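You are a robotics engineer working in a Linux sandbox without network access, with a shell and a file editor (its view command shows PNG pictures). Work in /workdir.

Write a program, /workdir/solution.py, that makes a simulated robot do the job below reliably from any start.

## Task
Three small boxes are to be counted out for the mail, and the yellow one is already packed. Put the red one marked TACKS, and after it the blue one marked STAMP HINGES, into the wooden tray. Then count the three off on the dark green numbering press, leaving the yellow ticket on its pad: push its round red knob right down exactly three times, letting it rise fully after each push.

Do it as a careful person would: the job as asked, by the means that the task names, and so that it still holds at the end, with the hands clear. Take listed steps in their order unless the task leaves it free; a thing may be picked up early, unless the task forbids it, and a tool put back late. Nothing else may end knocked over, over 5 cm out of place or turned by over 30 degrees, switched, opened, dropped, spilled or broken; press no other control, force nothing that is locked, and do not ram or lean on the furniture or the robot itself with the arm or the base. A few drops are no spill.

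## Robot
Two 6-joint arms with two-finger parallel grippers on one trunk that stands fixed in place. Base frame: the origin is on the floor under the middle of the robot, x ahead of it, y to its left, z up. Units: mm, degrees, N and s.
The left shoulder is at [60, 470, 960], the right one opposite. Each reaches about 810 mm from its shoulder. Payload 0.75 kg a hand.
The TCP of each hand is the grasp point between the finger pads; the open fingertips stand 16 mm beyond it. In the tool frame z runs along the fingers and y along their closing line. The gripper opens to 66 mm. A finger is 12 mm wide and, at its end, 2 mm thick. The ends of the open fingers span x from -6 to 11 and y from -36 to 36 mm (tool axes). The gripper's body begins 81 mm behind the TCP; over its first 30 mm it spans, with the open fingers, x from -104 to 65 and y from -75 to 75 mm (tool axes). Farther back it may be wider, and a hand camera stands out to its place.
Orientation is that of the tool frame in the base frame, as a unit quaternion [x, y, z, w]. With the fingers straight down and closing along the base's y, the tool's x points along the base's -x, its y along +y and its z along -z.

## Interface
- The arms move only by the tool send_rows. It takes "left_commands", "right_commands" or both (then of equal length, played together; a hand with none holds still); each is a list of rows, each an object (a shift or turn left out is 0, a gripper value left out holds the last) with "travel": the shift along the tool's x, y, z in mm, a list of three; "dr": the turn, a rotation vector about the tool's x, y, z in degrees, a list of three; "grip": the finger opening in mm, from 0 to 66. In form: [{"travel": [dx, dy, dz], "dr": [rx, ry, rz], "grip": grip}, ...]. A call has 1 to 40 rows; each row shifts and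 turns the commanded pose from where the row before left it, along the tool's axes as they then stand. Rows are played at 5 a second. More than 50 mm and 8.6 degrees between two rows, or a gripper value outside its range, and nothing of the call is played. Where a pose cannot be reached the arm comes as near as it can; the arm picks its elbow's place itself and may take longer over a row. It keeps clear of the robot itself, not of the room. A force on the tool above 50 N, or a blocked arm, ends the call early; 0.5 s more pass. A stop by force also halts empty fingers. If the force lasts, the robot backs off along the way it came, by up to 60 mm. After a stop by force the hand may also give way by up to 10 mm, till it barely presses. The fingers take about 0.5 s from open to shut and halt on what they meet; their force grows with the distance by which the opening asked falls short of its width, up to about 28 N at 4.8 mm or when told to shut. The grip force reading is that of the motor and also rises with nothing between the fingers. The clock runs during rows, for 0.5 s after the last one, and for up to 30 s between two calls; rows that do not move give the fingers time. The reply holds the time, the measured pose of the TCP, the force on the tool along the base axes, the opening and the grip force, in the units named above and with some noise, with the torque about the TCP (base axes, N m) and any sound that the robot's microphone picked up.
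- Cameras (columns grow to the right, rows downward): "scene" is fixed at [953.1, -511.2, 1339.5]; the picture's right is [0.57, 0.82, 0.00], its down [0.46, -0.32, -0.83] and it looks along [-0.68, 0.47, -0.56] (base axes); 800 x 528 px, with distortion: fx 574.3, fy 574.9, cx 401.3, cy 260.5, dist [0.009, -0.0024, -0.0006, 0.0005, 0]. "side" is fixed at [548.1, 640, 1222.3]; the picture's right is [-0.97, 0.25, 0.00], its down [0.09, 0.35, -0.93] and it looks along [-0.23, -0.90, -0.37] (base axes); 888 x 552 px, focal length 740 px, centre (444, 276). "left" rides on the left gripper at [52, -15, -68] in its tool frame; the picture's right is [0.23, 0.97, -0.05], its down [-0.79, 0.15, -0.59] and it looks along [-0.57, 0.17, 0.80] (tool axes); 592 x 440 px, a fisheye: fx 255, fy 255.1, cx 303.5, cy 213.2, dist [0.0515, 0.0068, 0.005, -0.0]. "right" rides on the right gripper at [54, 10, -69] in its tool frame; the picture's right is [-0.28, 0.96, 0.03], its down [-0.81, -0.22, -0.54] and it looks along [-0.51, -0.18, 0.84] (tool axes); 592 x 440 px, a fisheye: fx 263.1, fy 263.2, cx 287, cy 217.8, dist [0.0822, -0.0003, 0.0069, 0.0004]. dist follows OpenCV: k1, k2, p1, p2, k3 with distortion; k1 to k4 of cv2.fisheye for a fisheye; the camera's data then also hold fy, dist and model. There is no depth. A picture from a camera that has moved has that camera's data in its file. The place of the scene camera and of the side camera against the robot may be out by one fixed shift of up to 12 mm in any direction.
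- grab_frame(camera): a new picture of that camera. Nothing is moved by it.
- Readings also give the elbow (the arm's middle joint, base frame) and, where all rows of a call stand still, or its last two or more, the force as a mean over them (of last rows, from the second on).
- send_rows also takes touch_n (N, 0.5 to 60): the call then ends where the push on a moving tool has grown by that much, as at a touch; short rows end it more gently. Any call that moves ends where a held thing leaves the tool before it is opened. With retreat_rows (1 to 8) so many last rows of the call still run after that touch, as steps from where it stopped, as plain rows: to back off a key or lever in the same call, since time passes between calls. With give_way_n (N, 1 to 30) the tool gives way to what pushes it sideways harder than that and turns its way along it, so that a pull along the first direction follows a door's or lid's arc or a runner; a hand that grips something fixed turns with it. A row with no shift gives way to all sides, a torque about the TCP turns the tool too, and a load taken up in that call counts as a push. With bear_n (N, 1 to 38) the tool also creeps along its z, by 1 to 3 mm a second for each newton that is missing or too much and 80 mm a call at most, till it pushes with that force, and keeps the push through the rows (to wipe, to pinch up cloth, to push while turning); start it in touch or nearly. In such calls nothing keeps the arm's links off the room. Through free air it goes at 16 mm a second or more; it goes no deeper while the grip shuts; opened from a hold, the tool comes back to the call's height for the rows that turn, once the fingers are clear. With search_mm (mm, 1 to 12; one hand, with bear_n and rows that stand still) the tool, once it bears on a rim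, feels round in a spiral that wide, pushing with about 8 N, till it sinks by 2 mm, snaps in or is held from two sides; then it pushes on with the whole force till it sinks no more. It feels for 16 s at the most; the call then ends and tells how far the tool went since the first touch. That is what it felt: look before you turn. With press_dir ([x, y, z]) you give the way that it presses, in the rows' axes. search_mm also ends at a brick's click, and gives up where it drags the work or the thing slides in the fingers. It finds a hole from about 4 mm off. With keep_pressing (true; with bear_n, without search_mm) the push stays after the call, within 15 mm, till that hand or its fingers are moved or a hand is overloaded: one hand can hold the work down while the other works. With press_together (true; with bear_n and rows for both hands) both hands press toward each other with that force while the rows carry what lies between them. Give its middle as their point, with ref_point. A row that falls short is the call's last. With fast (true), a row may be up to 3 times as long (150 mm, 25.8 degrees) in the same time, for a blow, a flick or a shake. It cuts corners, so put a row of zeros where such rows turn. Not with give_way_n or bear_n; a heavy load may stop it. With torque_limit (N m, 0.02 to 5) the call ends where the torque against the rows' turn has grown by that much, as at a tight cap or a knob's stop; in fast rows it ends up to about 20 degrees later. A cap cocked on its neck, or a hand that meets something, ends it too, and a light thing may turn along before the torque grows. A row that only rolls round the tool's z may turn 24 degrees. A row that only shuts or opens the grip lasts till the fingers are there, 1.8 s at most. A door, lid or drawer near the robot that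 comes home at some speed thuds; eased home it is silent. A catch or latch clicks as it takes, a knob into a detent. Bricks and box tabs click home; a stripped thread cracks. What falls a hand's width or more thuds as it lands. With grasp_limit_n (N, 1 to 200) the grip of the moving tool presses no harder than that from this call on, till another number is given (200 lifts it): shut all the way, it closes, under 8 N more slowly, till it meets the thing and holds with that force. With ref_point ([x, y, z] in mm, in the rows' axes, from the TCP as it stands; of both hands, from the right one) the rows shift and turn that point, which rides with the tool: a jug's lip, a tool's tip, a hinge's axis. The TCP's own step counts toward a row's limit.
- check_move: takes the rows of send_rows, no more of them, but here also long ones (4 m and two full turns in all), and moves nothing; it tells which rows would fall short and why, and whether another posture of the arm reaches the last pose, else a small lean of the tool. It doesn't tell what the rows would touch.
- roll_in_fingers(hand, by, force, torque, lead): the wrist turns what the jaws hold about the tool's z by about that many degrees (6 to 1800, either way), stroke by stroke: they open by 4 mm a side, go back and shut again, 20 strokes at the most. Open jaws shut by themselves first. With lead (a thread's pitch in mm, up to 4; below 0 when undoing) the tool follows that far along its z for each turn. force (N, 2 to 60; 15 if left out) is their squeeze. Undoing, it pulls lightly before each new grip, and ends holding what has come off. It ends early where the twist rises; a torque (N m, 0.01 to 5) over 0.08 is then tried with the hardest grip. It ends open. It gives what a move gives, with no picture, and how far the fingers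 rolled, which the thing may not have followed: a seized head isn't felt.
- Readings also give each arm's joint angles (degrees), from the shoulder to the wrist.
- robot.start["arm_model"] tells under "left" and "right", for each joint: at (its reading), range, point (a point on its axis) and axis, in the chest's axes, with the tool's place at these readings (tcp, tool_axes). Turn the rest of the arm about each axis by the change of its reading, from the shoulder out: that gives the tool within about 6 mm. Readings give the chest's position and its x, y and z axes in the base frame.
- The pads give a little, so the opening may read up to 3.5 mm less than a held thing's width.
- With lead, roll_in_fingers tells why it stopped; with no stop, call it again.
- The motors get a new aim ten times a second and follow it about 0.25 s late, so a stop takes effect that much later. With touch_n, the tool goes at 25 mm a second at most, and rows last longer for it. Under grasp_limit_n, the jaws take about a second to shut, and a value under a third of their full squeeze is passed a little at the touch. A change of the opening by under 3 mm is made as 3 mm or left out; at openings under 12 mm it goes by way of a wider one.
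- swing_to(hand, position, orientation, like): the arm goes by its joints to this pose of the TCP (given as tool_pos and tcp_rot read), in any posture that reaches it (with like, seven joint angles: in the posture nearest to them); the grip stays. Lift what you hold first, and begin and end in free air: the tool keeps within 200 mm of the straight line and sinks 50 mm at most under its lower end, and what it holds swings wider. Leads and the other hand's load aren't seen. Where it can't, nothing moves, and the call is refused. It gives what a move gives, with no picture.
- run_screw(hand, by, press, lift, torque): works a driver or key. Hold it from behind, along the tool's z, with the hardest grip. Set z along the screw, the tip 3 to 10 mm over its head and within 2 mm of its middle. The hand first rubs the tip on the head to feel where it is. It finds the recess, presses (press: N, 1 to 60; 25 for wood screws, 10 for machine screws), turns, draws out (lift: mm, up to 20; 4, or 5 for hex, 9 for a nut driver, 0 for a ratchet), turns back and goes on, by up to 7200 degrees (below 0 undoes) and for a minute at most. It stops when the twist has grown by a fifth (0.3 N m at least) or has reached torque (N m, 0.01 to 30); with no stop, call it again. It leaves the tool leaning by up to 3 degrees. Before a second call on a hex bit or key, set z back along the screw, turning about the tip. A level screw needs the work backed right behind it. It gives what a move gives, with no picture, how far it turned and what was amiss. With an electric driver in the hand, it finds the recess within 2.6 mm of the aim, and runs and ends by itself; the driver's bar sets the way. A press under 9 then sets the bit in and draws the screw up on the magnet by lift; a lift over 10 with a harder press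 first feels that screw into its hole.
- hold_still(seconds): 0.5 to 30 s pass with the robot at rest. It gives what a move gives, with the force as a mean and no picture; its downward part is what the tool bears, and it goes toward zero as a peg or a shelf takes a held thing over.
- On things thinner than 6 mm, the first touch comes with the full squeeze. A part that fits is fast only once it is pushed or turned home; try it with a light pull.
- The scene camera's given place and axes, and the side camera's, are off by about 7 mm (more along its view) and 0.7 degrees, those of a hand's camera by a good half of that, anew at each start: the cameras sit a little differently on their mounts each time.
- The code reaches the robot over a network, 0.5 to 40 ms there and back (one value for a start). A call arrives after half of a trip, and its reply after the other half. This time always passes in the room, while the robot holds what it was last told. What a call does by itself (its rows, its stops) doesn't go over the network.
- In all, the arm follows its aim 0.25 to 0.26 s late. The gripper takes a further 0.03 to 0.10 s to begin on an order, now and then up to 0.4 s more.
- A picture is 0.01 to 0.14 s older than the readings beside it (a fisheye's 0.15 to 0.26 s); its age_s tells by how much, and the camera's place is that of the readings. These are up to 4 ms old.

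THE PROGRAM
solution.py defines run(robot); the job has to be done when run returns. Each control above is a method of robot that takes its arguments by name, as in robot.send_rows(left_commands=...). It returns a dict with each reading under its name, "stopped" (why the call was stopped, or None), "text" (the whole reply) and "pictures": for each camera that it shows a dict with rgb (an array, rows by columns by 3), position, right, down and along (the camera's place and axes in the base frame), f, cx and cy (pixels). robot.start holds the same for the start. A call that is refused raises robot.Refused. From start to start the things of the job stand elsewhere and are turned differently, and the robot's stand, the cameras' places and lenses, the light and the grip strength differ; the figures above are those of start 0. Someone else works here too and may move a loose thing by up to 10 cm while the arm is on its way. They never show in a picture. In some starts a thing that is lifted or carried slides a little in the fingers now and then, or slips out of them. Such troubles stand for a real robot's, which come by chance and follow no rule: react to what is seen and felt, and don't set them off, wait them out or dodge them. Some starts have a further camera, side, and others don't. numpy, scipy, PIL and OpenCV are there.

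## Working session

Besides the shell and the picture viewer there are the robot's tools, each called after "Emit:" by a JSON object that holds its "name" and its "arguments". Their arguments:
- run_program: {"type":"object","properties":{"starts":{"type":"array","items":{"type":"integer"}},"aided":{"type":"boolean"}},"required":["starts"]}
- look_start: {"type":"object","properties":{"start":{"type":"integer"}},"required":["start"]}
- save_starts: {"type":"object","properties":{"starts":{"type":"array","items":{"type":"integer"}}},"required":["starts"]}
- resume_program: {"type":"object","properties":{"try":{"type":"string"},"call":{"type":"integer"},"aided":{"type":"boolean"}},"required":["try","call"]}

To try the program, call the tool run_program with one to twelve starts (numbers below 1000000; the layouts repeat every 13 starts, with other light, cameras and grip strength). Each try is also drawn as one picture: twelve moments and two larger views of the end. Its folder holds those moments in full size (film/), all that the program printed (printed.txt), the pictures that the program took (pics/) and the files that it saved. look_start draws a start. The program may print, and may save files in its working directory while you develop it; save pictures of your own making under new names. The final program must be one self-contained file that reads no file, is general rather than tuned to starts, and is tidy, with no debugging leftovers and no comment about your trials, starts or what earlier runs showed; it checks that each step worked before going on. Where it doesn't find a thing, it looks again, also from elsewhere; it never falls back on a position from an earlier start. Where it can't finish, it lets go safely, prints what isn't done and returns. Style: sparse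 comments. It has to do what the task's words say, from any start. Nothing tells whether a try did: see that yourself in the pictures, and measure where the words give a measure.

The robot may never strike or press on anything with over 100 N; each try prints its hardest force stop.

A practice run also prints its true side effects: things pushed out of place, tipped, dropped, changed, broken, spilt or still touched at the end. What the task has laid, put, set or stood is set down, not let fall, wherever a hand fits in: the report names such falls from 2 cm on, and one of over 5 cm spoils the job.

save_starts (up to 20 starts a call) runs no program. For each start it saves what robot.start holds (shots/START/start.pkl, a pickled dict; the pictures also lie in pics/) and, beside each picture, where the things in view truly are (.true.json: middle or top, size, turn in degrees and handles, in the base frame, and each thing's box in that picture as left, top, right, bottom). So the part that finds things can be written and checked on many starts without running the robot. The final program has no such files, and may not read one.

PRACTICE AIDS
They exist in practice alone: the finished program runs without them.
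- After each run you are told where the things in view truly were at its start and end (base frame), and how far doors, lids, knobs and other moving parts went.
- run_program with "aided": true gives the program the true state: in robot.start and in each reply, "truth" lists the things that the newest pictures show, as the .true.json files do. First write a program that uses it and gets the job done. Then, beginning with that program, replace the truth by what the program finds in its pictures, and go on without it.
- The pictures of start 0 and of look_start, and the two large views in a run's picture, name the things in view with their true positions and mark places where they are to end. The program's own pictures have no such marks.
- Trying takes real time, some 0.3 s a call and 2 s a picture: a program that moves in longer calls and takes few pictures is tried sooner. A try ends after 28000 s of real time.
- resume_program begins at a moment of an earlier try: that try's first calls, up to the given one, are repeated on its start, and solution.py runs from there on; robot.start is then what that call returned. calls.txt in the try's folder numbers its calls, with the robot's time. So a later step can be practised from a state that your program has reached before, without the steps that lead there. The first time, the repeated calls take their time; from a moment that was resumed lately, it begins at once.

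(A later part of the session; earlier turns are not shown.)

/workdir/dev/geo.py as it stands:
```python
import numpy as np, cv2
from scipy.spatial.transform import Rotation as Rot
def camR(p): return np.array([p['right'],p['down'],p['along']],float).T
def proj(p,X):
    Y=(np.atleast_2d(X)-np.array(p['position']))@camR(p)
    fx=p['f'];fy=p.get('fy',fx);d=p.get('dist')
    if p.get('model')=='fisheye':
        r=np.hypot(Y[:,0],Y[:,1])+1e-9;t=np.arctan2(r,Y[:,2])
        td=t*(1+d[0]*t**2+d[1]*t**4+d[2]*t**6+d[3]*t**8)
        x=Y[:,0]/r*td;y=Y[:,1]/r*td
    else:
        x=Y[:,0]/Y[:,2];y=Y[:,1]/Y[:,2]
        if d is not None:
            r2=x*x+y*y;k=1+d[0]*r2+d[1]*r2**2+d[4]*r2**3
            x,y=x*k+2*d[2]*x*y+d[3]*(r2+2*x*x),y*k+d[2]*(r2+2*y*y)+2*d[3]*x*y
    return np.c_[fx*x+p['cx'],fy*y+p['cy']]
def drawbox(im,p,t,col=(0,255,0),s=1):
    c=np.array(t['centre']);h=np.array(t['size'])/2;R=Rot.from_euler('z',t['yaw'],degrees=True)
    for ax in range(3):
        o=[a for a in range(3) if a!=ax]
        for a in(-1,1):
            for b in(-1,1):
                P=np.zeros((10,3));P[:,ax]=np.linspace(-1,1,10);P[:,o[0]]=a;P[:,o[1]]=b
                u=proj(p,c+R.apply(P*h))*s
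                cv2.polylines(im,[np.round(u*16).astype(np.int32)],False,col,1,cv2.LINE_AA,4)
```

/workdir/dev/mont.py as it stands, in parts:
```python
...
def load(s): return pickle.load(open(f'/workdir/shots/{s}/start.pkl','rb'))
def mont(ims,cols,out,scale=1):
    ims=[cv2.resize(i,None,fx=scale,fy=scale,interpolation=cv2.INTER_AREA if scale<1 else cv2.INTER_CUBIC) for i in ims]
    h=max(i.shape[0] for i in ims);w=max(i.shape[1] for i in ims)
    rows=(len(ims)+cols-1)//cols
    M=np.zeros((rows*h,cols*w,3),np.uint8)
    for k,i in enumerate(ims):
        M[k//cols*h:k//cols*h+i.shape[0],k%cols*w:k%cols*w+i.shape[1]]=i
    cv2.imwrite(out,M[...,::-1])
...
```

Emit:
{"name": "run_program", "arguments": {"starts": [0,6], "aided": true}}

```text
start 0: the program ran to its end; ended at 28 s after 35 calls; force stops 1, the hardest at 50 N; side effects: none; picture: runs/004_start0/film.png
truly, at the start (base frame, mm): supply box middle [392.0, -358.0, 744.0], turned -36.0 degrees; outgoing mail tray top [468.0, -169.0, 730.0], turned 173.0 degrees; supply box middle [540.0, -369.0, 744.0], turned 80.0 degrees; numbering press knob middle [505.0, 105.0, 801.0], turned to -0.0 degrees (shut 0.0, open 18.0); lot ticket middle [476.0, 102.0, 739.0], turned -174.0 degrees; numbering press middle [509.0, 105.0, 769.0], turned -84.0 degrees; supply box middle [525.0, -80.0, 748.0], turned 173.0 degrees; outgoing mail tray middle [468.0, -169.0, 744.0], turned 173.0 degrees
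truly, at the end (base frame, mm): supply box middle [392.0, -358.0, 744.0], turned -36.0 degrees; outgoing mail tray top [468.0, -169.0, 730.0], turned 173.0 degrees; supply box middle [540.0, -369.0, 744.0], turned 80.0 degrees; numbering press knob middle [505.0, 102.0, 801.0], turned to -0.0 degrees (shut 0.0, open 18.0); numbering press middle [509.0, 103.0, 769.0], turned -84.0 degrees; lot ticket middle [476.0, 100.0, 739.0], turned -174.0 degrees; supply box middle [525.0, -80.0, 748.0], turned 173.0 degrees; small parcel middle [676.0, 231.0, 756.0], turned -69.0 degrees; void stamp middle [749.0, 88.0, 765.0], turned -134.0 degrees; receipt card middle [694.0, 14.0, 727.0], turned -54.0 degrees; outgoing mail tray middle [468.0, -169.0, 744.0], turned 173.0 degrees; postal scale tare key middle [820.0, 148.0, 748.0], slid to -0.0 (shut 0.0, open 3.0); bookplate card middle [595.0, 392.0, 727.0], turned -114.0 degrees; china bell middle [777.0, -111.0, 779.0], turned -69.0 degrees
truly, parts that move: numbering press knob turns from 0 (shut) to 18 (open) degrees: -0 at the start, -0 to 16.8 on the way, -0 at the end; postal scale tare key slides from 0 (shut) to 3 (open) mm: -0 at the start, -0 to -0 on the way, -0 at the end; desk right top drawer slides from 0 (shut) to 360 (open) mm: 0 at the start, 0 to 0 on the way, 0 at the end
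0. ] F [-2.1, 0.5, -10.6] g 0.0 0.0 [(-0.0, [571.0, 109.0, 801.0])] {'stops so far': '1, the hardest at 50 N'}
u9 [-1.3  2.1 67.8] t 27.0 pos [513.1 110.1 958.6] err [11.4 -3.3 48.6] rerr [-4.4 -5.   0. ] F [-1.4, 1.7, -10.4] g 0.0 0.0 [(-0.0, [571.0, 109.0, 801.0])] {'stops so far': '1, the hardest at 50 N'}
mv t 28.4 pos [ 518.8  107.4 1022.9] err [ 3.3  0.2 64.9] rerr [-5.4 -6.  -0.1] F [-13.6, 9.9, -10.3] g 65.7 0.0 [(-0.0, [571.0, 109.0, 801.0])] {'stops so far': '1, the hardest at 50 N'}

start 6: the program ran to its end; ended at 23 s after 30 calls; force stops 1, the hardest at 53 N; side effects: none; picture: runs/004_start6/film.png
truly, at the start (base frame, mm): supply box middle [425.0, -307.0, 740.0], turned -161.0 degrees; outgoing mail tray top [385.0, -26.0, 726.0], turned -180.0 degrees; supply box middle [310.0, -364.0, 740.0], turned 150.0 degrees; numbering press knob middle [411.0, 203.0, 797.0], turned to -0.0 degrees (shut 0.0, open 18.0); supply box middle [429.0, 69.0, 744.0], turned -180.0 degrees; outgoing mail tray middle [385.0, -26.0, 740.0], turned -180.0 degrees; lot ticket middle [381.0, 205.0, 735.0], turned 178.0 degrees; numbering press middle [414.0, 203.0, 765.0], turned -92.0 degrees; receipt card middle [570.0, 79.0, 723.0], turned -69.0 degrees; book middle [653.0, -305.0, 840.0], turned -150.0 degrees; ink pad middle [591.0, -98.0, 729.0], turned -126.0 degrees; small parcel middle [614.0, 273.0, 752.0], turned -106.0 degrees
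truly, at the end (base frame, mm): supply box middle [425.0, -307.0, 740.0], turned -161.0 degrees; outgoing mail tray top [385.0, -26.0, 726.0], turned -180.0 degrees; supply box middle [310.0, -364.0, 740.0], turned 150.0 degrees; numbering press knob middle [409.0, 201.0, 797.0], turned to -0.0 degrees (shut 0.0, open 18.0); numbering press middle [412.0, 201.0, 765.0], turned -92.0 degrees; lot ticket middle [379.0, 202.0, 735.0], turned 178.0 degrees; supply box middle [429.0, 69.0, 744.0], turned -180.0 degrees; small parcel middle [614.0, 273.0, 752.0], turned -106.0 degrees; receipt card middle [570.0, 79.0, 723.0], turned -69.0 degrees; outgoing mail tray middle [385.0, -26.0, 740.0], turned -180.0 degrees; book middle [653.0, -305.0, 840.0], turned -150.0 degrees; bookplate card middle [538.0, 464.0, 723.0], turned -65.0 degrees; void stamp middle [735.0, 24.0, 761.0], turned -36.0 degrees; postal scale tare key middle [781.0, 153.0, 744.0], slid to -0.0 (shut 0.0, open 3.0); ink pad middle [591.0, -98.0, 729.0], turned -126.0 degrees
truly, parts that move: numbering press knob turns from 0 (shut) to 18 (open) degrees: -0 at the start, -0 to 16.8 on the way, -0 at the end; postal scale tare key slides from 0 (shut) to 3 (open) mm: -0 at the start, -0 to -0 on the way, -0 at the end; desk right top drawer slides from 0 (shut) to 360 (open) mm: 0 at the start, 0 to 0 on the way, 0 at the end
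2 -3.9  0.6] F [-0.5, 0.0, -9.7] g 0.0 0.0 [(-0.0, [475.0, 198.0, 797.0])] {'stops so far': '1, the hardest at 53 N'}
u9 [-0.9  1.2 73.4] t 22.0 pos [423.6 202.8 960.2] err [18.6  6.6 34.2] rerr [-2.3 -4.   0.6] F [0.2, 0.0, -9.6] g 0.0 0.1 [(-0.0, [475.0, 198.0, 797.0])] {'stops so far': '1, the hardest at 53 N'}
mv t 23.2 pos [439.9 208.8 997.9] err [15.3  7.  43.9] rerr [-2.9 -4.6  0.6] F [-8.1, 4.4, -8.6] g 65.9 0.0 [(-0.0, [475.0, 198.0, 797.0])] {'stops so far': '1, the hardest at 53 N'}
```

```bash
cd /workdir; for d in $(ls -d runs/* | tail -2); do grep . $d/printed.txt | sed -E 's/ t [0-9.]+ pos \[[^]]*\]//; s/ g [0-9.]+ [0-9.]+//; s/ +/ /g; s/\.0//g' | cut -c1-200; done
```

```text
lean 14 yaw -38.53728338443005
mv err [-4.3 0.3 4.5] rerr [-0.2 0.6 0.1] F [-20.8, 16.5, -3.6] [(-0, [571, 111, 801])] {}
mv err [ 0.1 -2.4 10. ] rerr [-0.9 -0.2 0.2] F [4.5, -4.5, 7.3] [(-0, [571, 111, 801])] {}
i0 [ 0.2 -2.6 30. ] err [-0.2 -3.3 9.3] rerr [-0.9 -0.2 -0. ] F [3.2, -4.1, 6.1] [(-0, [571, 111, 801])] {}
i1 [-0.3 -1.6 9.3] err [ 0.7 -3.6 8.6] rerr [-0.9 -0.2 -0. ] F [4.3, -3.9, 6.4] [(-0, [571, 111, 801])] {}
i2 [ 0.9 -0.8 4.6] err [ 1.1 -3.8 10.1] rerr [-0.9 -0.3 0.1] F [12.3, -10.5, 12.7] [(-0, [571, 111, 801])] {}
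i3 [ 0.6 -0.5 2.1] err [ 1.7 -4.1 14.1] rerr [-1.3 -0.6 0.1] F [13, -10.7, 16.5] [(-0, [572, 111, 801])] {}
i4 [ 0.9 -0.6 2.1] err [ 2.6 -4.6 18.1] rerr [-1.5 -0.9 0.1] F [12.3, -9.4, 17.9] [(-0, [572, 111, 801])] {}
i5 [ 1.2 -0.7 2.2] err [ 3.5 -5.3 22. ] rerr [-1.8 -1.3 0.1] F [10.9, -9.4, 19.7] [(-0, [572, 111, 801])] {}
i6 [ 1.4 -1. 2.1] err [ 4.7 -6.1 26. ] rerr [-2. -1.6 0.1] F [10.6, -8.3, 21] [(-0, [572, 110, 801])] {}
i7 [ 1.7 -1.2 2.1] err [ 5.8 -6.7 30. ] rerr [-2.4 -2.1 0.1] F [10.5, -8.9, 24] [(0, [572, 110, 801])] {}
i8 [ 1.7 -1.1 2.1] err [ 6.8 -7.7 33. ] rerr [-2.7 -2.2 0.1] F [10.8, -8.8, 25.7] [(0.9, [573, 110, 801])] {}
i9 [ 2.4 -1.3 1.1] err [ 6.8 -8.5 35.3] rerr [-2.9 -2.3 0. ] F [10, -9.1, 26] [(2.6, [573, 110, 801])] {}
i10 [ 2.5 -1. -0.6] err [ 6.5 -9.6 36.6] rerr [-3.1 -2.5 -0.1] F [9.2, -8.8, 26.6] [(4.8, [573, 110, 801])] {}
i11 [ 3.2 -1.3 -3.2] err [ 6.6 -10.7 37.8] rerr [-3.2 -2.6 -0.2] F [10.6, -9.8, 27.7] [(7.3, [573, 110, 801])] {}
i12 [ 3.5 -1.3 -6. ] err [ 6.5 -11.5 38.6] rerr [-3.3 -2.8 -0.4] F [11.1, -11.5, 27.9] [(9.9, [573, 110, 801])] {}
i13 [ 3.7 -1. -9.2] err [ 7. -12.4 39.5] rerr [-3.4 -2.9 -0.4] F [11.2, -10.4, 29.5] [(12.4, [573, 110, 801])] {}
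i14 [ 3.8 -1.1 -12.3] err [ 7.8 -13.2 40.6] rerr [-3.6 -3.1 -0.3] F [11.3, -9.8, 28.8] [(14.7, [573, 110, 801])] {}
i15 [ 3.9 -0.9 -15.2] err [ 9. -14.2 42. ] rerr [-3.7 -3.3 -0.3] F [11.7, -10.9, 28.7] [(16.8, [573, 110, 801])] {}
i16 [ 4.1 -1.1 -17.8] err [ 11.7 -14.6 46. ] rerr [-4.1 -3.7 -0.3] F [16.5, -13, 29.4] [(16.8, [573, 110, 801])] {}
i17 [ 4. -0.9 -17.8] err [ 14.4 -15.1 49.9] rerr [-4.4 -4.3 -0.3] F [15.1, -12.4, 33] [(16.8, [573, 110, 801])] {}
i18 [ 4.1 -0.8 -17.8] err [ 17.1 -15.6 53.8] rerr [-4.8 -5. -0.1] F [18.6, -14.2, 35] [(16.8, [573, 110, 801])] {}
i19 [ 4.2 -0.8 -17.9] err [ 20.1 -15.9 57.8] rerr [-5. -5.4 -0. ] F [19.3, -12.6, 38.1] [(16.8, [573, 110, 801])] {}
i20 [ 4.3 -0.7 -17.8] err [ 22.8 -16.2 61.8] rerr [-5.5 -5.9 -0.1] F [21.4, -15.4, 38.2] [(16.8, [573, 110, 801])] {}
i21 [ 4.2 -0.6 -17.8] err [ 32.3 -16.6 84.1] rerr [-6.8 -8.3 0.1] F [-1.2, 2.5, 10.3] [(1.8, [572, 109, 801])] {'stopped': 'stopped in row 1 (left hand): the force on the tool passed its limit at 50 N
u0 [-3.5 -2.2 0.7] err [ 30.7 -17.8 77.9] rerr [-6.8 -8.2 0.3] F [-1.1, 2.2, 3.7] [(0.2, [572, 109, 801])] {'stops so far': '1, the hardest at 50 N'}
u1 [-4. -2.1 2.5] err [ 24.1 -17. 66.1] rerr [-6. -6.9 0.1] F [-2.5, 0.6, -0.5] [(-0, [571, 109, 801])] {'stops so far': '1, the hardest at 50 N'}
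u2 [-8.2 0.5 2.6] err [ 19.3 -13. 59.4] rerr [-5.2 -5.9 0.1] F [-10, 7.8, -4.7] [(-0, [571, 109, 801])] {'stops so far': '1, the hardest at 50 N'}
u3 [-7.5 4.3 7.8] err [ 17.9 -11.5 59.2] rerr [-5.1 -5.8 0.1] F [-9.5, 6.8, -5.2] [(-0, [571, 109, 801])] {'stops so far': '1, the hardest at 50 N'}
u4 [-3.6 2.9 19.6] err [ 16.9 -10.6 56.7] rerr [-4.9 -5.5 0.1] F [-8, 4.9, -7.9] [(-0, [571, 109, 801])] {'stops so far': '1, the hardest at 50 N'}
u5 [-2.2 1.8 29.1] err [14.4 -8.9 48.4] rerr [-4.4 -5. 0. ] F [-1.8, 1.4, -9.6] [(-0, [571, 109, 801])] {'stops so far': '1, the hardest at 50 N'}
u6 [-3.4 2.4 32.7] err [13.2 -6.6 48.1] rerr [-4.4 -5. 0.1] F [-2.3, -0.1, -9.4] [(-0, [571, 109, 801])] {'stops so far': '1, the hardest at 50 N'}
u7 [-2.2 3. 44.4] err [13.1 -6. 47.6] rerr [-4.4 -4.9 0. ] F [-2.4, 0.6, -9.9] [(-0, [571, 109, 801])] {'stops so far': '1, the hardest at 50 N'}
u8 [-0.8 1.6 55.9] err [12. -4.3 47.5] rerr [-4.4 -4.9 0. ] F [-2.1, 0.5, -10.6] [(-0, [571, 109, 801])] {'stops so far': '1, the hardest at 50 N'}
u9 [-1.3 2.1 67.8] err [11.4 -3.3 48.6] rerr [-4.4 -5. 0. ] F [-1.4, 1.7, -10.4] [(-0, [571, 109, 801])] {'stops so far': '1, the hardest at 50 N'}
mv err [ 3.3 0.2 64.9] rerr [-5.4 -6. -0.1] F [-13.6, 9.9, -10.3] [(-0, [571, 109, 801])] {'stops so far': '1, the hardest at 50 N'}
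lean 0 yaw -36.335864566891935
mv err [-0.1 -1.7 -8.8] rerr [0.5 1.3 0.4] F [16.9, -12.8, 0.3] [(-0, [477, 201, 797])] {}
mv err [ 0.6 -1.4 11.5] rerr [-0.8 -0.6 0.3] F [2.2, -1.3, 6.4] [(-0, [477, 201, 797])] {}
i0 [ 0.8 -1.6 31.5] err [-0.2 -1.4 11.1] rerr [-0.8 -0.6 0.3] F [2.6, -1.5, 6.4] [(-0, [477, 201, 797])] {}
i1 [-0.5 -0.4 11.1] err [ 0.2 -2.4 10.1] rerr [-0.8 -0.6 0.3] F [2.6, -2.3, 5.2] [(-0, [477, 201, 797])] {}
i2 [ 0.2 -1.1 6.1] err [-0.2 -2.9 9.8] rerr [-0.8 -0.6 0.3] F [2.8, -1.9, 6.7] [(-0, [477, 201, 797])] {}
i3 [-0. -0.9 1.8] err [-0. -3.6 12.6] rerr [-1. -0.8 0.3] F [0.9, -2, 10.8] [(0.8, [477, 201, 797])] {}
i4 [ 1.5 -1.1 0.6] err [ 0.6 -4.6 13. ] rerr [-1.1 -0.7 0.3] F [0.3, -1.5, 11.6] [(4.3, [479, 200, 797])] {}
i5 [ 4.6 -1.5 -3. ] err [ 1. -4.6 11.2] rerr [-1. -0.8 0.2] F [2.2, -2.9, 9.5] [(9.3, [479, 200, 797])] {}
i6 [ 6.8 -0.6 -8.8] err [ 1.6 -4.3 9.1] rerr [-1. -0.8 0.1] F [5.8, -4.2, 7.7] [(14.5, [479, 200, 797])] {}
i7 [ 7. -0. -14.9] err [ 4.6 -4. 10.3] rerr [-1.2 -0.9 0.1] F [13.2, -9.4, 12] [(16.8, [479, 200, 797])] {}
i8 [ 6.8 0.2 -17.7] err [ 9.1 -3.7 14.4] rerr [-1.5 -1.7 0.1] F [16.5, -8.7, 12.7] [(16.8, [479, 200, 797])] {}
i9 [ 6.8 0.3 -17.7] err [11.3 -3.6 18.5] rerr [-1.8 -2.3 0.3] F [15.9, -8.2, 16] [(16.8, [477, 201, 797])] {}
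i10 [ 4.3 0.1 -17.6] err [13.7 -3.3 22.4] rerr [-2.1 -2.8 0.3] F [17, -5.7, 22.4] [(16.8, [477, 200, 797])] {}
i11 [ 3.9 0.3 -17.7] err [16.2 -3. 26.5] rerr [-2.4 -3.3 0.3] F [17.2, -5.8, 26.2] [(16.8, [476, 200, 797])] {}
i12 [ 3.8 0.3 -17.6] err [18.8 -2.7 30.5] rerr [-2.6 -3.7 0.3] F [18, -4.7, 30] [(16.8, [476, 200, 797])] {}
i13 [ 3.8 0.4 -17.6] err [21.5 -2.4 34.5] rerr [-2.7 -4.3 0.4] F [17.7, -3.8, 35.2] [(16.8, [476, 200, 797])] {}
i14 [ 4. 0.3 -17.6] err [24.2 -2.1 38.5] rerr [-3. -4.8 0.4] F [19.2, -2.4, 40] [(16.8, [476, 200, 797])] {}
i15 [ 4. 0.3 -17.6] err [26.9 -1.9 42.5] rerr [-3.3 -5.2 0.4] F [19.1, -0.2, 46.1] [(16.8, [476, 200, 797])] {}
i16 [ 4. 0.3 -17.6] err [29.1 -2.7 47.4] rerr [-3.4 -5.3 0.4] F [-6.4, 4.5, 0.3] [(16.1, [475, 198, 797])] {'stopped': 'stopped in row 1 (left hand): the force on the tool passed its limit at 53 N (th
u0 [ 2.9 -0.8 -16.7] err [29.7 -1.9 41. ] rerr [-3.2 -5.1 0.4] F [9.4, -7.6, -3.1] [(14.6, [475, 198, 797])] {'stops so far': '1, the hardest at 53 N'}
u1 [ 0.4 0.6 -15.1] err [26.6 1.2 37.3] rerr [-2.8 -4.5 0.4] F [0.4, 0, -6.3] [(7.1, [475, 198, 797])] {'stops so far': '1, the hardest at 53 N'}
u2 [-9.2 3.7 -6.8] err [24.1 2.4 34.6] rerr [-2.4 -4.1 0.6] F [-2.5, 1.6, -8.2] [(-0, [475, 198, 797])] {'stops so far': '1, the hardest at 53 N'}
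u3 [-13.9 2.7 2.5] err [22.2 2.7 35.8] rerr [-2.4 -4.1 0.6] F [-3.1, 1.4, -9.4] [(-0, [475, 198, 797])] {'stops so far': '1, the hardest at 53 N'}
u4 [-6.1 1.1 15.7] err [21.4 3.4 32.4] rerr [-2.3 -4. 0.6] F [-0.6, -0.5, -9.5] [(-0, [475, 198, 797])] {'stops so far': '1, the hardest at 53 N'}
u5 [-2.7 1.1 24.3] err [20.3 4.3 32.6] rerr [-2.2 -3.9 0.6] F [-0.1, 0.1, -9.6] [(-0, [475, 198, 797])] {'stops so far': '1, the hardest at 53 N'}
u6 [-2. 1.2 36.5] err [19.3 4.9 34. ] rerr [-2.2 -3.9 0.6] F [-1.2, -0.7, -9.5] [(-0, [475, 198, 797])] {'stops so far': '1, the hardest at 53 N'}
u7 [-1.6 0.9 49.9] err [18.8 5.8 33.6] rerr [-2.2 -3.9 0.6] F [-0.3, -1.6, -9.4] [(-0, [475, 198, 797])] {'stops so far': '1, the hardest at 53 N'}
u8 [-0.9 1.1 61.5] err [18.2 6.7 33.5] rerr [-2.2 -3.9 0.6] F [-0.5, 0, -9.7] [(-0, [475, 198, 797])] {'stops so far': '1, the hardest at 53 N'}
u9 [-0.9 1.2 73.4] err [18.6 6.6 34.2] rerr [-2.3 -4. 0.6] F [0.2, 0, -9.6] [(-0, [475, 198, 797])] {'stops so far': '1, the hardest at 53 N'}
mv err [15.3 7. 43.9] rerr [-2.9 -4.6 0.6] F [-8.1, 4.4, -8.6] [(-0, [475, 198, 797])] {'stops so far': '1, the hardest at 53 N'}
```

```bash
cd /workdir; cat > dev/kin.py <<'E'
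import numpy as np
from scipy.spatial.transform import Rotation as Rot
J6=[0,1,3,4,5,6]
class Chain:
    def __init__(s,start,h):
        m=start['arm_model'][h]; o=np.array(start['chest position'])
        s.at=np.radians(m['at'])[J6]; s.pt=np.array(m['point'])[J6]+o; s.ax=np.array(m['axis'])[J6]
        s.ax/=np.linalg.norm(s.ax,axis=1)[:,None]
        s.tcp=np.array(m['tcp'])+o; s.R=Rot.from_matrix(np.array(m['tool_axes']).T)
    def fk(s,q):
        R=np.eye(3);t=np.zeros(3);P=[];A=[]
        for p,a,d in zip(s.pt,s.ax,q-s.at):
            P.append(R@p+t);A.append(R@a)
            Q=Rot.from_rotvec(a*d).as_matrix(); t=t+R@(p-Q@p); R=R@Q
        p=R@s.tcp+t;P=np.array(P);A=np.array(A)
        return p,Rot.from_matrix(R)*s.R,np.r_[np.cross(A,p-P).T,A.T]
    def ik(s,p,R,q):
        for i in range(30):
            p0,R0,J=s.fk(q); e=np.r_[p-p0,(R*R0.inv()).as_rotvec()]
            q=q+np.linalg.solve(J,e)
        return q
E
cat > dev/id.py <<'E'
import pickle,sys
from kin import *
np.set_printoptions(precision=2,suppress=True,linewidth=200)
for d in sys.argv[1:]:
    L=pickle.load(open(d+'/log.pkl','rb'))
    D=[];T=[]
    for e in L[1:]:
        if 'h' not in e: continue
        r=e['read'];h=e['h']; C=Chain(L[0]['read'],h)
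        if r['stopped']: print(r['stopped']);break
        q=np.radians(r[h+'_joint angles'])[J6]; p,R,J=C.fk(q)
        qm=C.ik(np.array(r[h+'_tool_pos']),Rot.from_quat(r[h+'_tcp_rot']),q)
        qc=C.ik(e['cmd'][0],Rot.from_quat(e['cmd'][1]),q)
        tau=-J.T@np.r_[np.array(r[h+'_force'])/1000,r[h+'_moment']]
        print(e['tag'][:3],np.linalg.norm(p-r[h+'_tool_pos']).round(1),'q',np.degrees(qm).round(1),'dq',np.degrees(qc-qm),'tau',tau)
        D.append(qc-qm);T.append(tau)
    D=np.array(D);T=np.array(T)
    for j in range(6): print(j,np.polyfit(D[:,j],T[:,j],1),end='; ')
    print()
E
python3 dev/id.py runs/004_start0 runs/004_start6 | sed -E 's/ +/ /g'
```

```text
mv 0.6 q [38.6 38.1 54.3 0.4 74. 0.2] dq [-0.1 0.72 -0.37 -0.42 -0.69 -0.24] tau [-0.09 -2.7 -7.16 0.09 -5.75 0.03]
mv 0.3 q [38.5 39.8 60. 0.6 65.5 0. ] dq [ 0.01 0.61 0.73 -0.6 -0.64 -0.09] tau [-0.39 4.23 3.71 -0.08 1.23 -0.01]
i0 0.6 q [38.5 40.6 62.7 0.7 62.1 -0.3] dq [-0.07 0.61 0.59 -0.63 -0.51 0.13] tau [-0.68 3.53 3.01 -0.17 0.89 -0.01]
i1 0.6 q [38.3 40.9 62.9 0.7 61.5 -0.5] dq [-0.04 0.36 0.91 -0.65 -0.58 0.18] tau [-0.22 3.75 3.3 -0.03 1.02 0.01]
i2 0.5 q [38.3 40.9 63.5 0.7 60.9 -0.3] dq [-0.05 0.46 1.02 -0.58 -0.69 -0.01] tau [-0.3 8.1 8.08 -0.07 3.19 -0.01]
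i3 0.2 q [38.3 40.6 64.2 0.8 60. -0.5] dq [-0.01 0.93 0.86 -0.68 -0.48 0.12] tau [-0.19 10.37 9.6 -0.04 3.52 0.04]
i4 0.2 q [38.3 40.4 64.6 0.8 59.4 -0.5] dq [ 0. 1.23 1.04 -0.69 -0.6 0.14] tau [ 0.16 11.09 9.76 0.06 3.36 0.03]
i5 0.7 q [38.3 40.1 65.3 0.7 58.6 -0.3] dq [-0.01 1.58 1.09 -0.63 -0.51 0.04] tau [-0.31 12. 10.06 -0.04 3.22 0.01]
i6 0.2 q [38.3 39.9 65.7 0.7 58. -0.4] dq [-0. 1.8 1.42 -0.63 -0.71 0.05] tau [ 0.05 12.74 10.33 0.02 3.17 0.02]
i7 0.5 q [38.3 39.4 66.7 0.8 56.8 -0.4] dq [ 0.03 2.26 1.27 -0.69 -0.39 0.16] tau [-0.2 14.51 11.51 -0.07 3.45 -0.03]
i8 0.3 q [38.3 39.3 67.2 0.9 56.2 -0.5] dq [ 0.07 2.41 1.54 -0.87 -0.53 0.28] tau [-0.09 15.5 12.16 -0.06 3.58 0.01]
i9 0.6 q [38.3 39. 68.1 1. 55.4 -0.5] dq [ 0.03 2.63 1.59 -0.96 -0.64 0.32] tau [-0.51 15.63 12.18 -0.16 3.53 0.02]
i10 0.1 q [38.5 38.7 69.2 1.2 54.2 -0.7] dq [-0.02 2.87 1.38 -1.14 -0.36 0.52] tau [-0.69 15.93 12.21 -0.17 3.44 0.07]
i11 0.5 q [38.6 38.5 70.2 1.1 53.4 -0.6] dq [-0.12 2.94 1.5 -1.09 -0.45 0.52] tau [-0.57 16.71 13.11 -0.18 3.85 0.03]
i12 0.6 q [38.8 38.1 71.5 1.1 52.1 -0.6] dq [-0.17 3.14 1.27 -1.15 -0.16 0.67] tau [-1.18 16.99 13.69 -0.32 4.2 0.08]
i13 0.5 q [39. 38. 72.4 1. 51.3 -0.4] dq [-0.24 3.15 1.45 -1.07 -0.24 0.58] tau [-0.59 17.84 14.05 -0.23 4.16 0.03]
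i14 0.2 q [39.1 37.8 73.5 1. 50.2 -0.2] dq [-0.25 3.25 1.48 -1.09 -0.1 0.49] tau [-0.25 17.44 13.79 -0.19 4.11 -0. ]
i15 0.7 q [39.3 37.7 74.2 0.8 49.3 0.1] dq [-0.27 3.25 1.75 -0.98 -0.16 0.42] tau [-0.59 17.49 14.08 -0.27 4.3 0.01]
i16 0.6 q [39.2 37.3 75.1 0.9 48.2 -0. ] dq [-0.12 3.55 1.93 -1.08 -0.01 0.68] tau [ 0.2 18.49 16.02 -0.03 5.47 0.03]
i17 0.4 q [39.2 36.9 75.9 0.8 47.2 -0. ] dq [ 0.01 3.81 2.17 -1.03 0.08 0.83] tau [-0.06 20.36 16.83 0. 5.43 0.09]
i18 0.2 q [39.3 36.5 77. 0.5 45.7 0.4] dq [ 0.08 4.2 2.1 -0.79 0.56 0.61] tau [ 0.41 21.89 18.78 0.13 6.36 0.09]
i19 0.6 q [39.3 36.2 77.6 0.4 44.9 0.6] dq [ 0.24 4.41 2.48 -0.76 0.44 0.64] tau [ 1.38 23.58 19.74 0.36 6.51 0.06]
i20 0.8 q [39.3 35.8 78.5 0.4 43.7 0.5] dq [ 0.41 4.8 2.49 -0.81 0.79 0.9 ] tau [ 0.91 23.96 20.9 0.25 7.21 0.06]
stopped in row 1 (left hand): the force on the tool passed its limit at 50 N (the readings are from after the stop); the commanded pose is now the measured one
0 [152.87 -0.1 ]; 1 [268.22 2.7 ]; 2 [532.9 -1.51]; 3 [20.02 0.24]; 4 [242.35 4.67]; 5 [4. 0.]; 
mv 0.6 q [36.4 22.3 83.1 0.3 76. 0.4] dq [-0.04 -1.52 0.63 -0.34 -0.46 -0.4 ] tau [-0.07 0.27 5.62 -0.15 3.83 -0.03]
mv 0.4 q [36.3 22.7 88.4 0.3 67.9 0.2] dq [ 0.03 1.17 0.46 -0.32 -0.69 -0.19] tau [ 0.12 2.64 2.19 0. 0.12 -0. ]
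i0 0.5 q [36.3 24. 90.7 0.3 64.5 0.1] dq [-0.02 1.35 0.1 -0.32 -0.51 -0.22] tau [0.14 2.72 2.33 0.02 0.22 0.01]
i1 0.3 q [36.3 24.5 90.8 0.3 63.8 0.1] dq [-0.1 1.13 0.24 -0.33 -0.44 -0.29] tau [-0.13 2.21 2.14 -0.1 0.29 -0.01]
i2 0.4 q [36.3 24.8 91.3 0.3 63.1 0.1] dq [-0.18 1.13 0.2 -0.33 -0.38 -0.37] tau [ 0.11 2.9 2.53 -0.01 0.28 -0.05]
i3 0.4 q [36.3 24.8 91.5 0.4 62.5 0.1] dq [-0.22 1.44 0.28 -0.37 -0.52 -0.39] tau [-0.51 4.56 3.09 -0.11 -0.07 0.02]
i4 0.6 q [36.3 25. 91.9 0.5 61.9 0. ] dq [-0.24 1.33 0.54 -0.5 -0.64 -0.34] tau [-0.49 4.82 3. -0.14 -0.26 0.02]
i5 0.3 q [36.5 25.1 93.1 0.4 60.7 0.1] dq [-0.25 1.13 0.52 -0.37 -0.45 -0.3 ] tau [-0.53 4.08 3.22 -0.13 0.21 0.07]
i6 0.4 q [36.7 25. 94.5 0.4 59.3 0.2] dq [-0.18 0.91 0.44 -0.38 -0.16 -0.07] tau [-0.02 3.75 4.12 0.05 1.05 0.07]
i7 0.5 q [36.8 24.8 95.4 0.4 58.3 0.3] dq [ 0.1 0.84 0.86 -0.42 -0.24 0.23] tau [ 0.2 6.52 8.36 0. 2.8 -0.01]
i8 0.4 q [36.9 24.3 96.3 0.2 57.2 0.4] dq [ 0.43 1.14 1.25 -0.24 -0.14 0.47] tau [1.31 7.13 9.45 0.45 3.36 0.02]
i9 0.5 q [37.1 23.6 97.5 0.1 56. 1.1] dq [ 0.56 1.69 1.24 -0.09 -0. 0.27] tau [ 1.35 8.41 10.03 0.46 3.19 -0. ]
i10 0.3 q [37.2 23.2 98.2 -0. 55.1 1.2] dq [0.75 2.16 1.33 0.01 0.02 0.41] tau [ 2.49 11.11 11.51 0.92 3.11 0.04]
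i11 0.5 q [37.2 22.9 98.8 -0.1 54.3 1.2] dq [0.96 2.64 1.45 0.11 0. 0.59] tau [ 2.49 12.83 12.7 0.94 3.29 0.06]
i12 0.3 q [37.3 22.6 99.2 -0.3 53.7 1.4] dq [ 1.13 3.04 1.7 0.31 -0.21 0.66] tau [ 3.1 14.44 13.7 1.21 3.33 0.05]
i13 0.4 q [37.4 22.3 99.7 -0.6 52.9 1.8] dq [ 1.3 3.48 1.86 0.57 -0.27 0.56] tau [ 3.31 16.54 14.75 1.33 3.18 0.08]
i14 0.5 q [ 37.4 22. 100.3 -0.7 52.1 1.9] dq [ 1.52 3.96 1.97 0.68 -0.28 0.72] tau [ 4.24 18.55 16.12 1.66 3.29 0.04]
i15 0.4 q [ 37.5 21.7 100.8 -0.7 51.4 1.9] dq [ 1.76 4.38 2.19 0.75 -0.45 0.91] tau [ 5.04 21.09 17.32 1.92 3.18 0. ]
stopped in row 1 (left hand): the force on the tool passed its limit at 53 N (the readings are from after the stop); the commanded pose is now the measured one
0 [150.44 0.17]; 1 [240.27 0.71]; 2 [451.83 0.35]; 3 [95.59 0.61]; 4 [281.47 3.5 ]; 5 [1.86 0.02]; 
```

```bash
cd /workdir; cat > dev/id.py <<'E'
import pickle,sys
from kin import *
np.set_printoptions(precision=2,suppress=True,linewidth=200)
for d in sys.argv[1:]:
    L=pickle.load(open(d+'/log.pkl','rb'))
    A=[];B=[];A2=[];B2=[]
    for e in L[1:]:
        if 'h' not in e: continue
        r=e['read'];h=e['h']; C=Chain(L[0]['read'],h)
        if r['stopped']: break
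        q=np.radians(r[h+'_joint angles'])[J6]; p,R,J=C.fk(q); J[:3]/=1000
        qc=C.ik(e['cmd'][0],Rot.from_quat(e['cmd'][1]),q)
        G=-np.linalg.inv(J.T)
        A.append(np.c_[G[:3]*(qc-q),G[:3]]);B.append(r[h+'_force'])
        if len(A)%3==1: print(e['tag'][:3],np.degrees(qc-q),r[h+'_force'],r[h+'_moment'])
    A=np.vstack(A);B=np.concatenate(B)
    w=np.diag([1/300]*6+[.5]*6)
    k=np.linalg.lstsq(np.r_[A,w],np.r_[B,np.zeros(12)],rcond=None)[0]
    print(k,np.std(A@k-B))
E
python3 dev/id.py runs/004_start0 runs/004_start6 | sed -E 's/ +/ /g'
```

```text
mv [-0.06 0.74 -0.36 -0.4 -0.63 -0.25] [-20.8, 16.5, -3.6] [0.34, 0.27, -0.01]
i1 [-0.02 0.5 0.72 -0.63 -0.48 0.07] [4.3, -3.9, 6.4] [0.31, 0.3, 0.0]
i4 [-0.01 1.3 0.87 -0.63 -0.41 0.07] [12.3, -9.4, 17.9] [0.41, 0.42, -0.02]
i7 [ 0.02 2.27 1.34 -0.64 -0.46 0.21] [10.5, -8.9, 24.0] [0.43, 0.41, 0.05]
i10 [-0.06 2.85 1.41 -0.97 -0.42 0.34] [9.2, -8.8, 26.6] [0.44, 0.41, -0.05]
i13 [-0.27 3.17 1.45 -1.06 -0.16 0.57] [11.2, -10.4, 29.5] [0.38, 0.45, -0.04]
i16 [-0.08 3.62 1.86 -1.09 0.07 0.64] [16.5, -13.0, 29.4] [0.27, 0.36, -0.05]
i19 [ 0.28 4.43 2.45 -0.75 0.37 0.71] [19.3, -12.6, 38.1] [0.35, 0.38, -0.06]
[ 41.57 121.14 219.63 -376.78 -158.92 160.48 2.39 2.89 0.25 1.23 -3.12 -1.06] 2.980869683111753
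mv [-0.06 -1.58 0.62 -0.3 -0.5 -0.34] [16.9, -12.8, 0.3] [0.17, 0.37, 0.03]
i1 [-0.09 1.16 0.22 -0.3 -0.34 -0.27] [2.6, -2.3, 5.2] [0.22, 0.36, 0.01]
i4 [-0.23 1.35 0.54 -0.4 -0.55 -0.41] [0.3, -1.5, 11.6] [0.36, 0.4, -0.02]
i7 [ 0.11 0.76 0.88 -0.5 -0.2 0.13] [13.2, -9.4, 12.0] [0.27, 0.42, 0.01]
i10 [ 0.75 2.07 1.42 0.01 -0.05 0.47] [17.0, -5.7, 22.4] [0.29, 0.46, -0.04]
i13 [ 1.3 3.4 1.91 0.51 -0.27 0.62] [17.7, -3.8, 35.2] [0.42, 0.54, -0.08]
[ 33.19 157.87 249.16 -671.78 -130.7 94.79 -3.1 0.58 0.99 -3.49 -1.48 3.44] 3.3615257194242134
```

Emit:
{"name": "save_starts", "arguments": {"starts": [20,21,22,23,24,25,26,27,28,29,30,31,32,33,34,35,36,37,38,39]}}

```text
shots/20: start.pkl, pics/000_scene.true.json, pics/000_right.true.json, pics/000_left.true.json, pics/000_side.true.json
shots/21: start.pkl, pics/000_scene.true.json, pics/000_right.true.json, pics/000_left.true.json, pics/000_side.true.json
shots/22: start.pkl, pics/000_scene.true.json, pics/000_right.true.json, pics/000_left.true.json, pics/000_side.true.json
shots/23: start.pkl, pics/000_scene.true.json, pics/000_right.true.json, pics/000_left.true.json, pics/000_side.true.json
shots/24: start.pkl, pics/000_scene.true.json, pics/000_right.true.json, pics/000_left.true.json, pics/000_side.true.json
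shots/25: start.pkl, pics/000_scene.true.json, pics/000_right.true.json, pics/000_left.true.json, pics/000_side.true.json
shots/26: start.pkl, pics/000_scene.true.json, pics/000_right.true.json, pics/000_left.true.json, pics/000_side.true.json
shots/27: start.pkl, pics/000_scene.true.json, pics/000_right.true.json, pics/000_left.true.json, pics/000_side.true.json
shots/28: start.pkl, pics/000_scene.true.json, pics/000_right.true.json, pics/000_left.true.json, pics/000_side.true.json
shots/29: start.pkl, pics/000_scene.true.json, pics/000_right.true.json, pics/000_left.true.json, pics/000_side.true.json
shots/30: start.pkl, pics/000_scene.true.json, pics/000_right.true.json, pics/000_left.true.json, pics/000_side.true.json
shots/31: start.pkl, pics/000_scene.true.json, pics/000_right.true.json, pics/000_left.true.json, pics/000_side.true.json
shots/32: start.pkl, pics/000_scene.true.json, pics/000_right.true.json, pics/000_left.true.json, pics/000_side.true.json
shots/33: start.pkl, pics/000_scene.true.json, pics/000_right.true.json, pics/000_left.true.json, pics/000_side.true.json
shots/34: start.pkl, pics/000_scene.true.json, pics/000_right.true.json, pics/000_left.true.json, pics/000_side.true.json
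shots/35: start.pkl, pics/000_scene.true.json, pics/000_right.true.json, pics/000_left.true.json, pics/000_side.true.json
shots/36: start.pkl, pics/000_scene.true.json, pics/000_right.true.json, pics/000_left.true.json, pics/000_side.true.json
shots/37: start.pkl, pics/000_scene.true.json, pics/000_right.true.json, pics/000_left.true.json, pics/000_side.true.json
shots/38: start.pkl, pics/000_scene.true.json, pics/000_right.true.json, pics/000_left.true.json, pics/000_side.true.json
shots/39: start.pkl, pics/000_scene.true.json, pics/000_right.true.json, pics/000_left.true.json, pics/000_side.true.json
```

Emit:
{"name": "save_starts", "arguments": {"starts": [40,41,42,43,44,45,46,47,48,49,50,51,52,53,54,55,56,57,58,59]}}

```text
shots/40: start.pkl, pics/000_scene.true.json, pics/000_right.true.json, pics/000_left.true.json, pics/000_side.true.json
shots/41: start.pkl, pics/000_scene.true.json, pics/000_right.true.json, pics/000_left.true.json, pics/000_side.true.json
shots/42: start.pkl, pics/000_scene.true.json, pics/000_right.true.json, pics/000_left.true.json, pics/000_side.true.json
shots/43: start.pkl, pics/000_scene.true.json, pics/000_right.true.json, pics/000_left.true.json, pics/000_side.true.json
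shots/44: start.pkl, pics/000_scene.true.json, pics/000_right.true.json, pics/000_left.true.json, pics/000_side.true.json
shots/45: start.pkl, pics/000_scene.true.json, pics/000_right.true.json, pics/000_left.true.json, pics/000_side.true.json
shots/46: start.pkl, pics/000_scene.true.json, pics/000_right.true.json, pics/000_left.true.json, pics/000_side.true.json
shots/47: start.pkl, pics/000_scene.true.json, pics/000_right.true.json, pics/000_left.true.json, pics/000_side.true.json
shots/48: start.pkl, pics/000_scene.true.json, pics/000_right.true.json, pics/000_left.true.json, pics/000_side.true.json
shots/49: start.pkl, pics/000_scene.true.json, pics/000_right.true.json, pics/000_left.true.json, pics/000_side.true.json
shots/50: start.pkl, pics/000_scene.true.json, pics/000_right.true.json, pics/000_left.true.json, pics/000_side.true.json
shots/51: start.pkl, pics/000_scene.true.json, pics/000_right.true.json, pics/000_left.true.json, pics/000_side.true.json
shots/52: start.pkl, pics/000_scene.true.json, pics/000_right.true.json, pics/000_left.true.json, pics/000_side.true.json
shots/53: start.pkl, pics/000_scene.true.json, pics/000_right.true.json, pics/000_left.true.json, pics/000_side.true.json
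shots/54: start.pkl, pics/000_scene.true.json, pics/000_right.true.json, pics/000_left.true.json, pics/000_side.true.json
shots/55: start.pkl, pics/000_scene.true.json, pics/000_right.true.json, pics/000_left.true.json, pics/000_side.true.json
shots/56: start.pkl, pics/000_scene.true.json, pics/000_right.true.json, pics/000_left.true.json, pics/000_side.true.json
shots/57: start.pkl, pics/000_scene.true.json, pics/000_right.true.json, pics/000_left.true.json, pics/000_side.true.json
shots/58: start.pkl, pics/000_scene.true.json, pics/000_right.true.json, pics/000_left.true.json, pics/000_side.true.json
shots/59: start.pkl, pics/000_scene.true.json, pics/000_right.true.json, pics/000_left.true.json, pics/000_side.true.json
```

```bash
cd /workdir; cat > dev/v4.py <<'E'
from geo import *; from mont import mont,load
import json
ims=[]
for s in (0,1,2,5):
  for h in('right','left'):
    d=load(s);p=d['pictures'][h];R=Rot.from_quat(d[h+'_tcp_rot']);t=np.array(d[h+'_tool_pos'])
    u=proj(p,t+R.apply([0,0,8]))[0];z=2.7
    M=np.array([[z,0,400-z*u[0]],[0,z,150-z*u[1]]])
    im=cv2.warpAffine(p['rgb'],M,(800,300),flags=cv2.INTER_CUBIC); im=(255*(im/255)**.6).astype(np.uint8)
    for sg in(-1,1):
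        for P,c in(([-6,33,16],(0,255,0)),([0,33,16],(0,255,255)),([6,33,16],(255,0,0)),([11,33,0],(255,0,0)),([-6,33,0],(0,255,0))):
            v=M@np.r_[proj(p,t+R.apply(np.array(P)*[1,sg,1]))[0],1]; cv2.circle(im,tuple(np.round(v).astype(int)),2,c,-1)
    ims.append(im)
mont(ims,2,'/workdir/view/m.png')
A={'left':[],'right':[]};sz=set();ns=0;zs=[]
for s in range(60):
    d=load(s); ns+='side' in d['pictures']
    for h in A:
        p=d['pictures'][h];R=Rot.from_quat(d[h+'_tcp_rot']);t=np.array(d[h+'_tool_pos'])
        A[h].append(np.r_[R.inv().apply(p['position']-t),R.inv().apply(p['along']),p['f'],p['rgb'].shape[:2]])
    for c in d['pictures']:
        for t in json.load(open(f'/workdir/shots/{s}/pics/000_{c}.true.json'))['things']: sz.add((t['name'],tuple(t.get('size',[]))))
np.set_printoptions(precision=2,suppress=True)
for h in A: print(np.min(A[h],0),np.max(A[h],0))
print(sorted(sz),ns)
E
python3 dev/v4.py
```

```text
[ 43.8  -20.92 -73.4   -0.64   0.08   0.75 228.1  440.   592.  ] [ 57.12  -7.15 -66.26  -0.5    0.23   0.85 275.6  440.   592.  ]
[ 44.26   7.43 -71.72  -0.65  -0.22   0.75 228.9  440.   592.  ] [ 58.88  21.26 -64.14  -0.51  -0.07   0.85 271.4  440.   592.  ]
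[('book', (44.0, 155.0, 235.0)), ('boxed video tape', (27.0, 106.0, 190.0)), ('cassette case', (17.0, 70.0, 109.0)), ('china bell', (64.0, 64.0, 99.0)), ('china bell', (66.0, 66.0, 106.0)), ('dish soap', (78.0, 50.0, 225.0)), ('greeting card pack', (100.0, 17.0, 129.0)), ('ink pad', (110.0, 76.0, 14.0)), ('lot ticket', (140.0, 90.0, 2.0)), ('numbering press', (152.0, 165.0, 86.0)), ('numbering press knob', ()), ('outgoing mail tray', (188.0, 248.0)), ('outgoing mail tray', (200.0, 260.0, 35.0)), ('receipt card', (140.0, 90.0, 2.0)), ('small parcel', (150.0, 110.0, 60.0)), ('supply box', (75.0, 50.0, 35.0)), ('void stamp', (62.0, 32.0, 78.0))] 60
```

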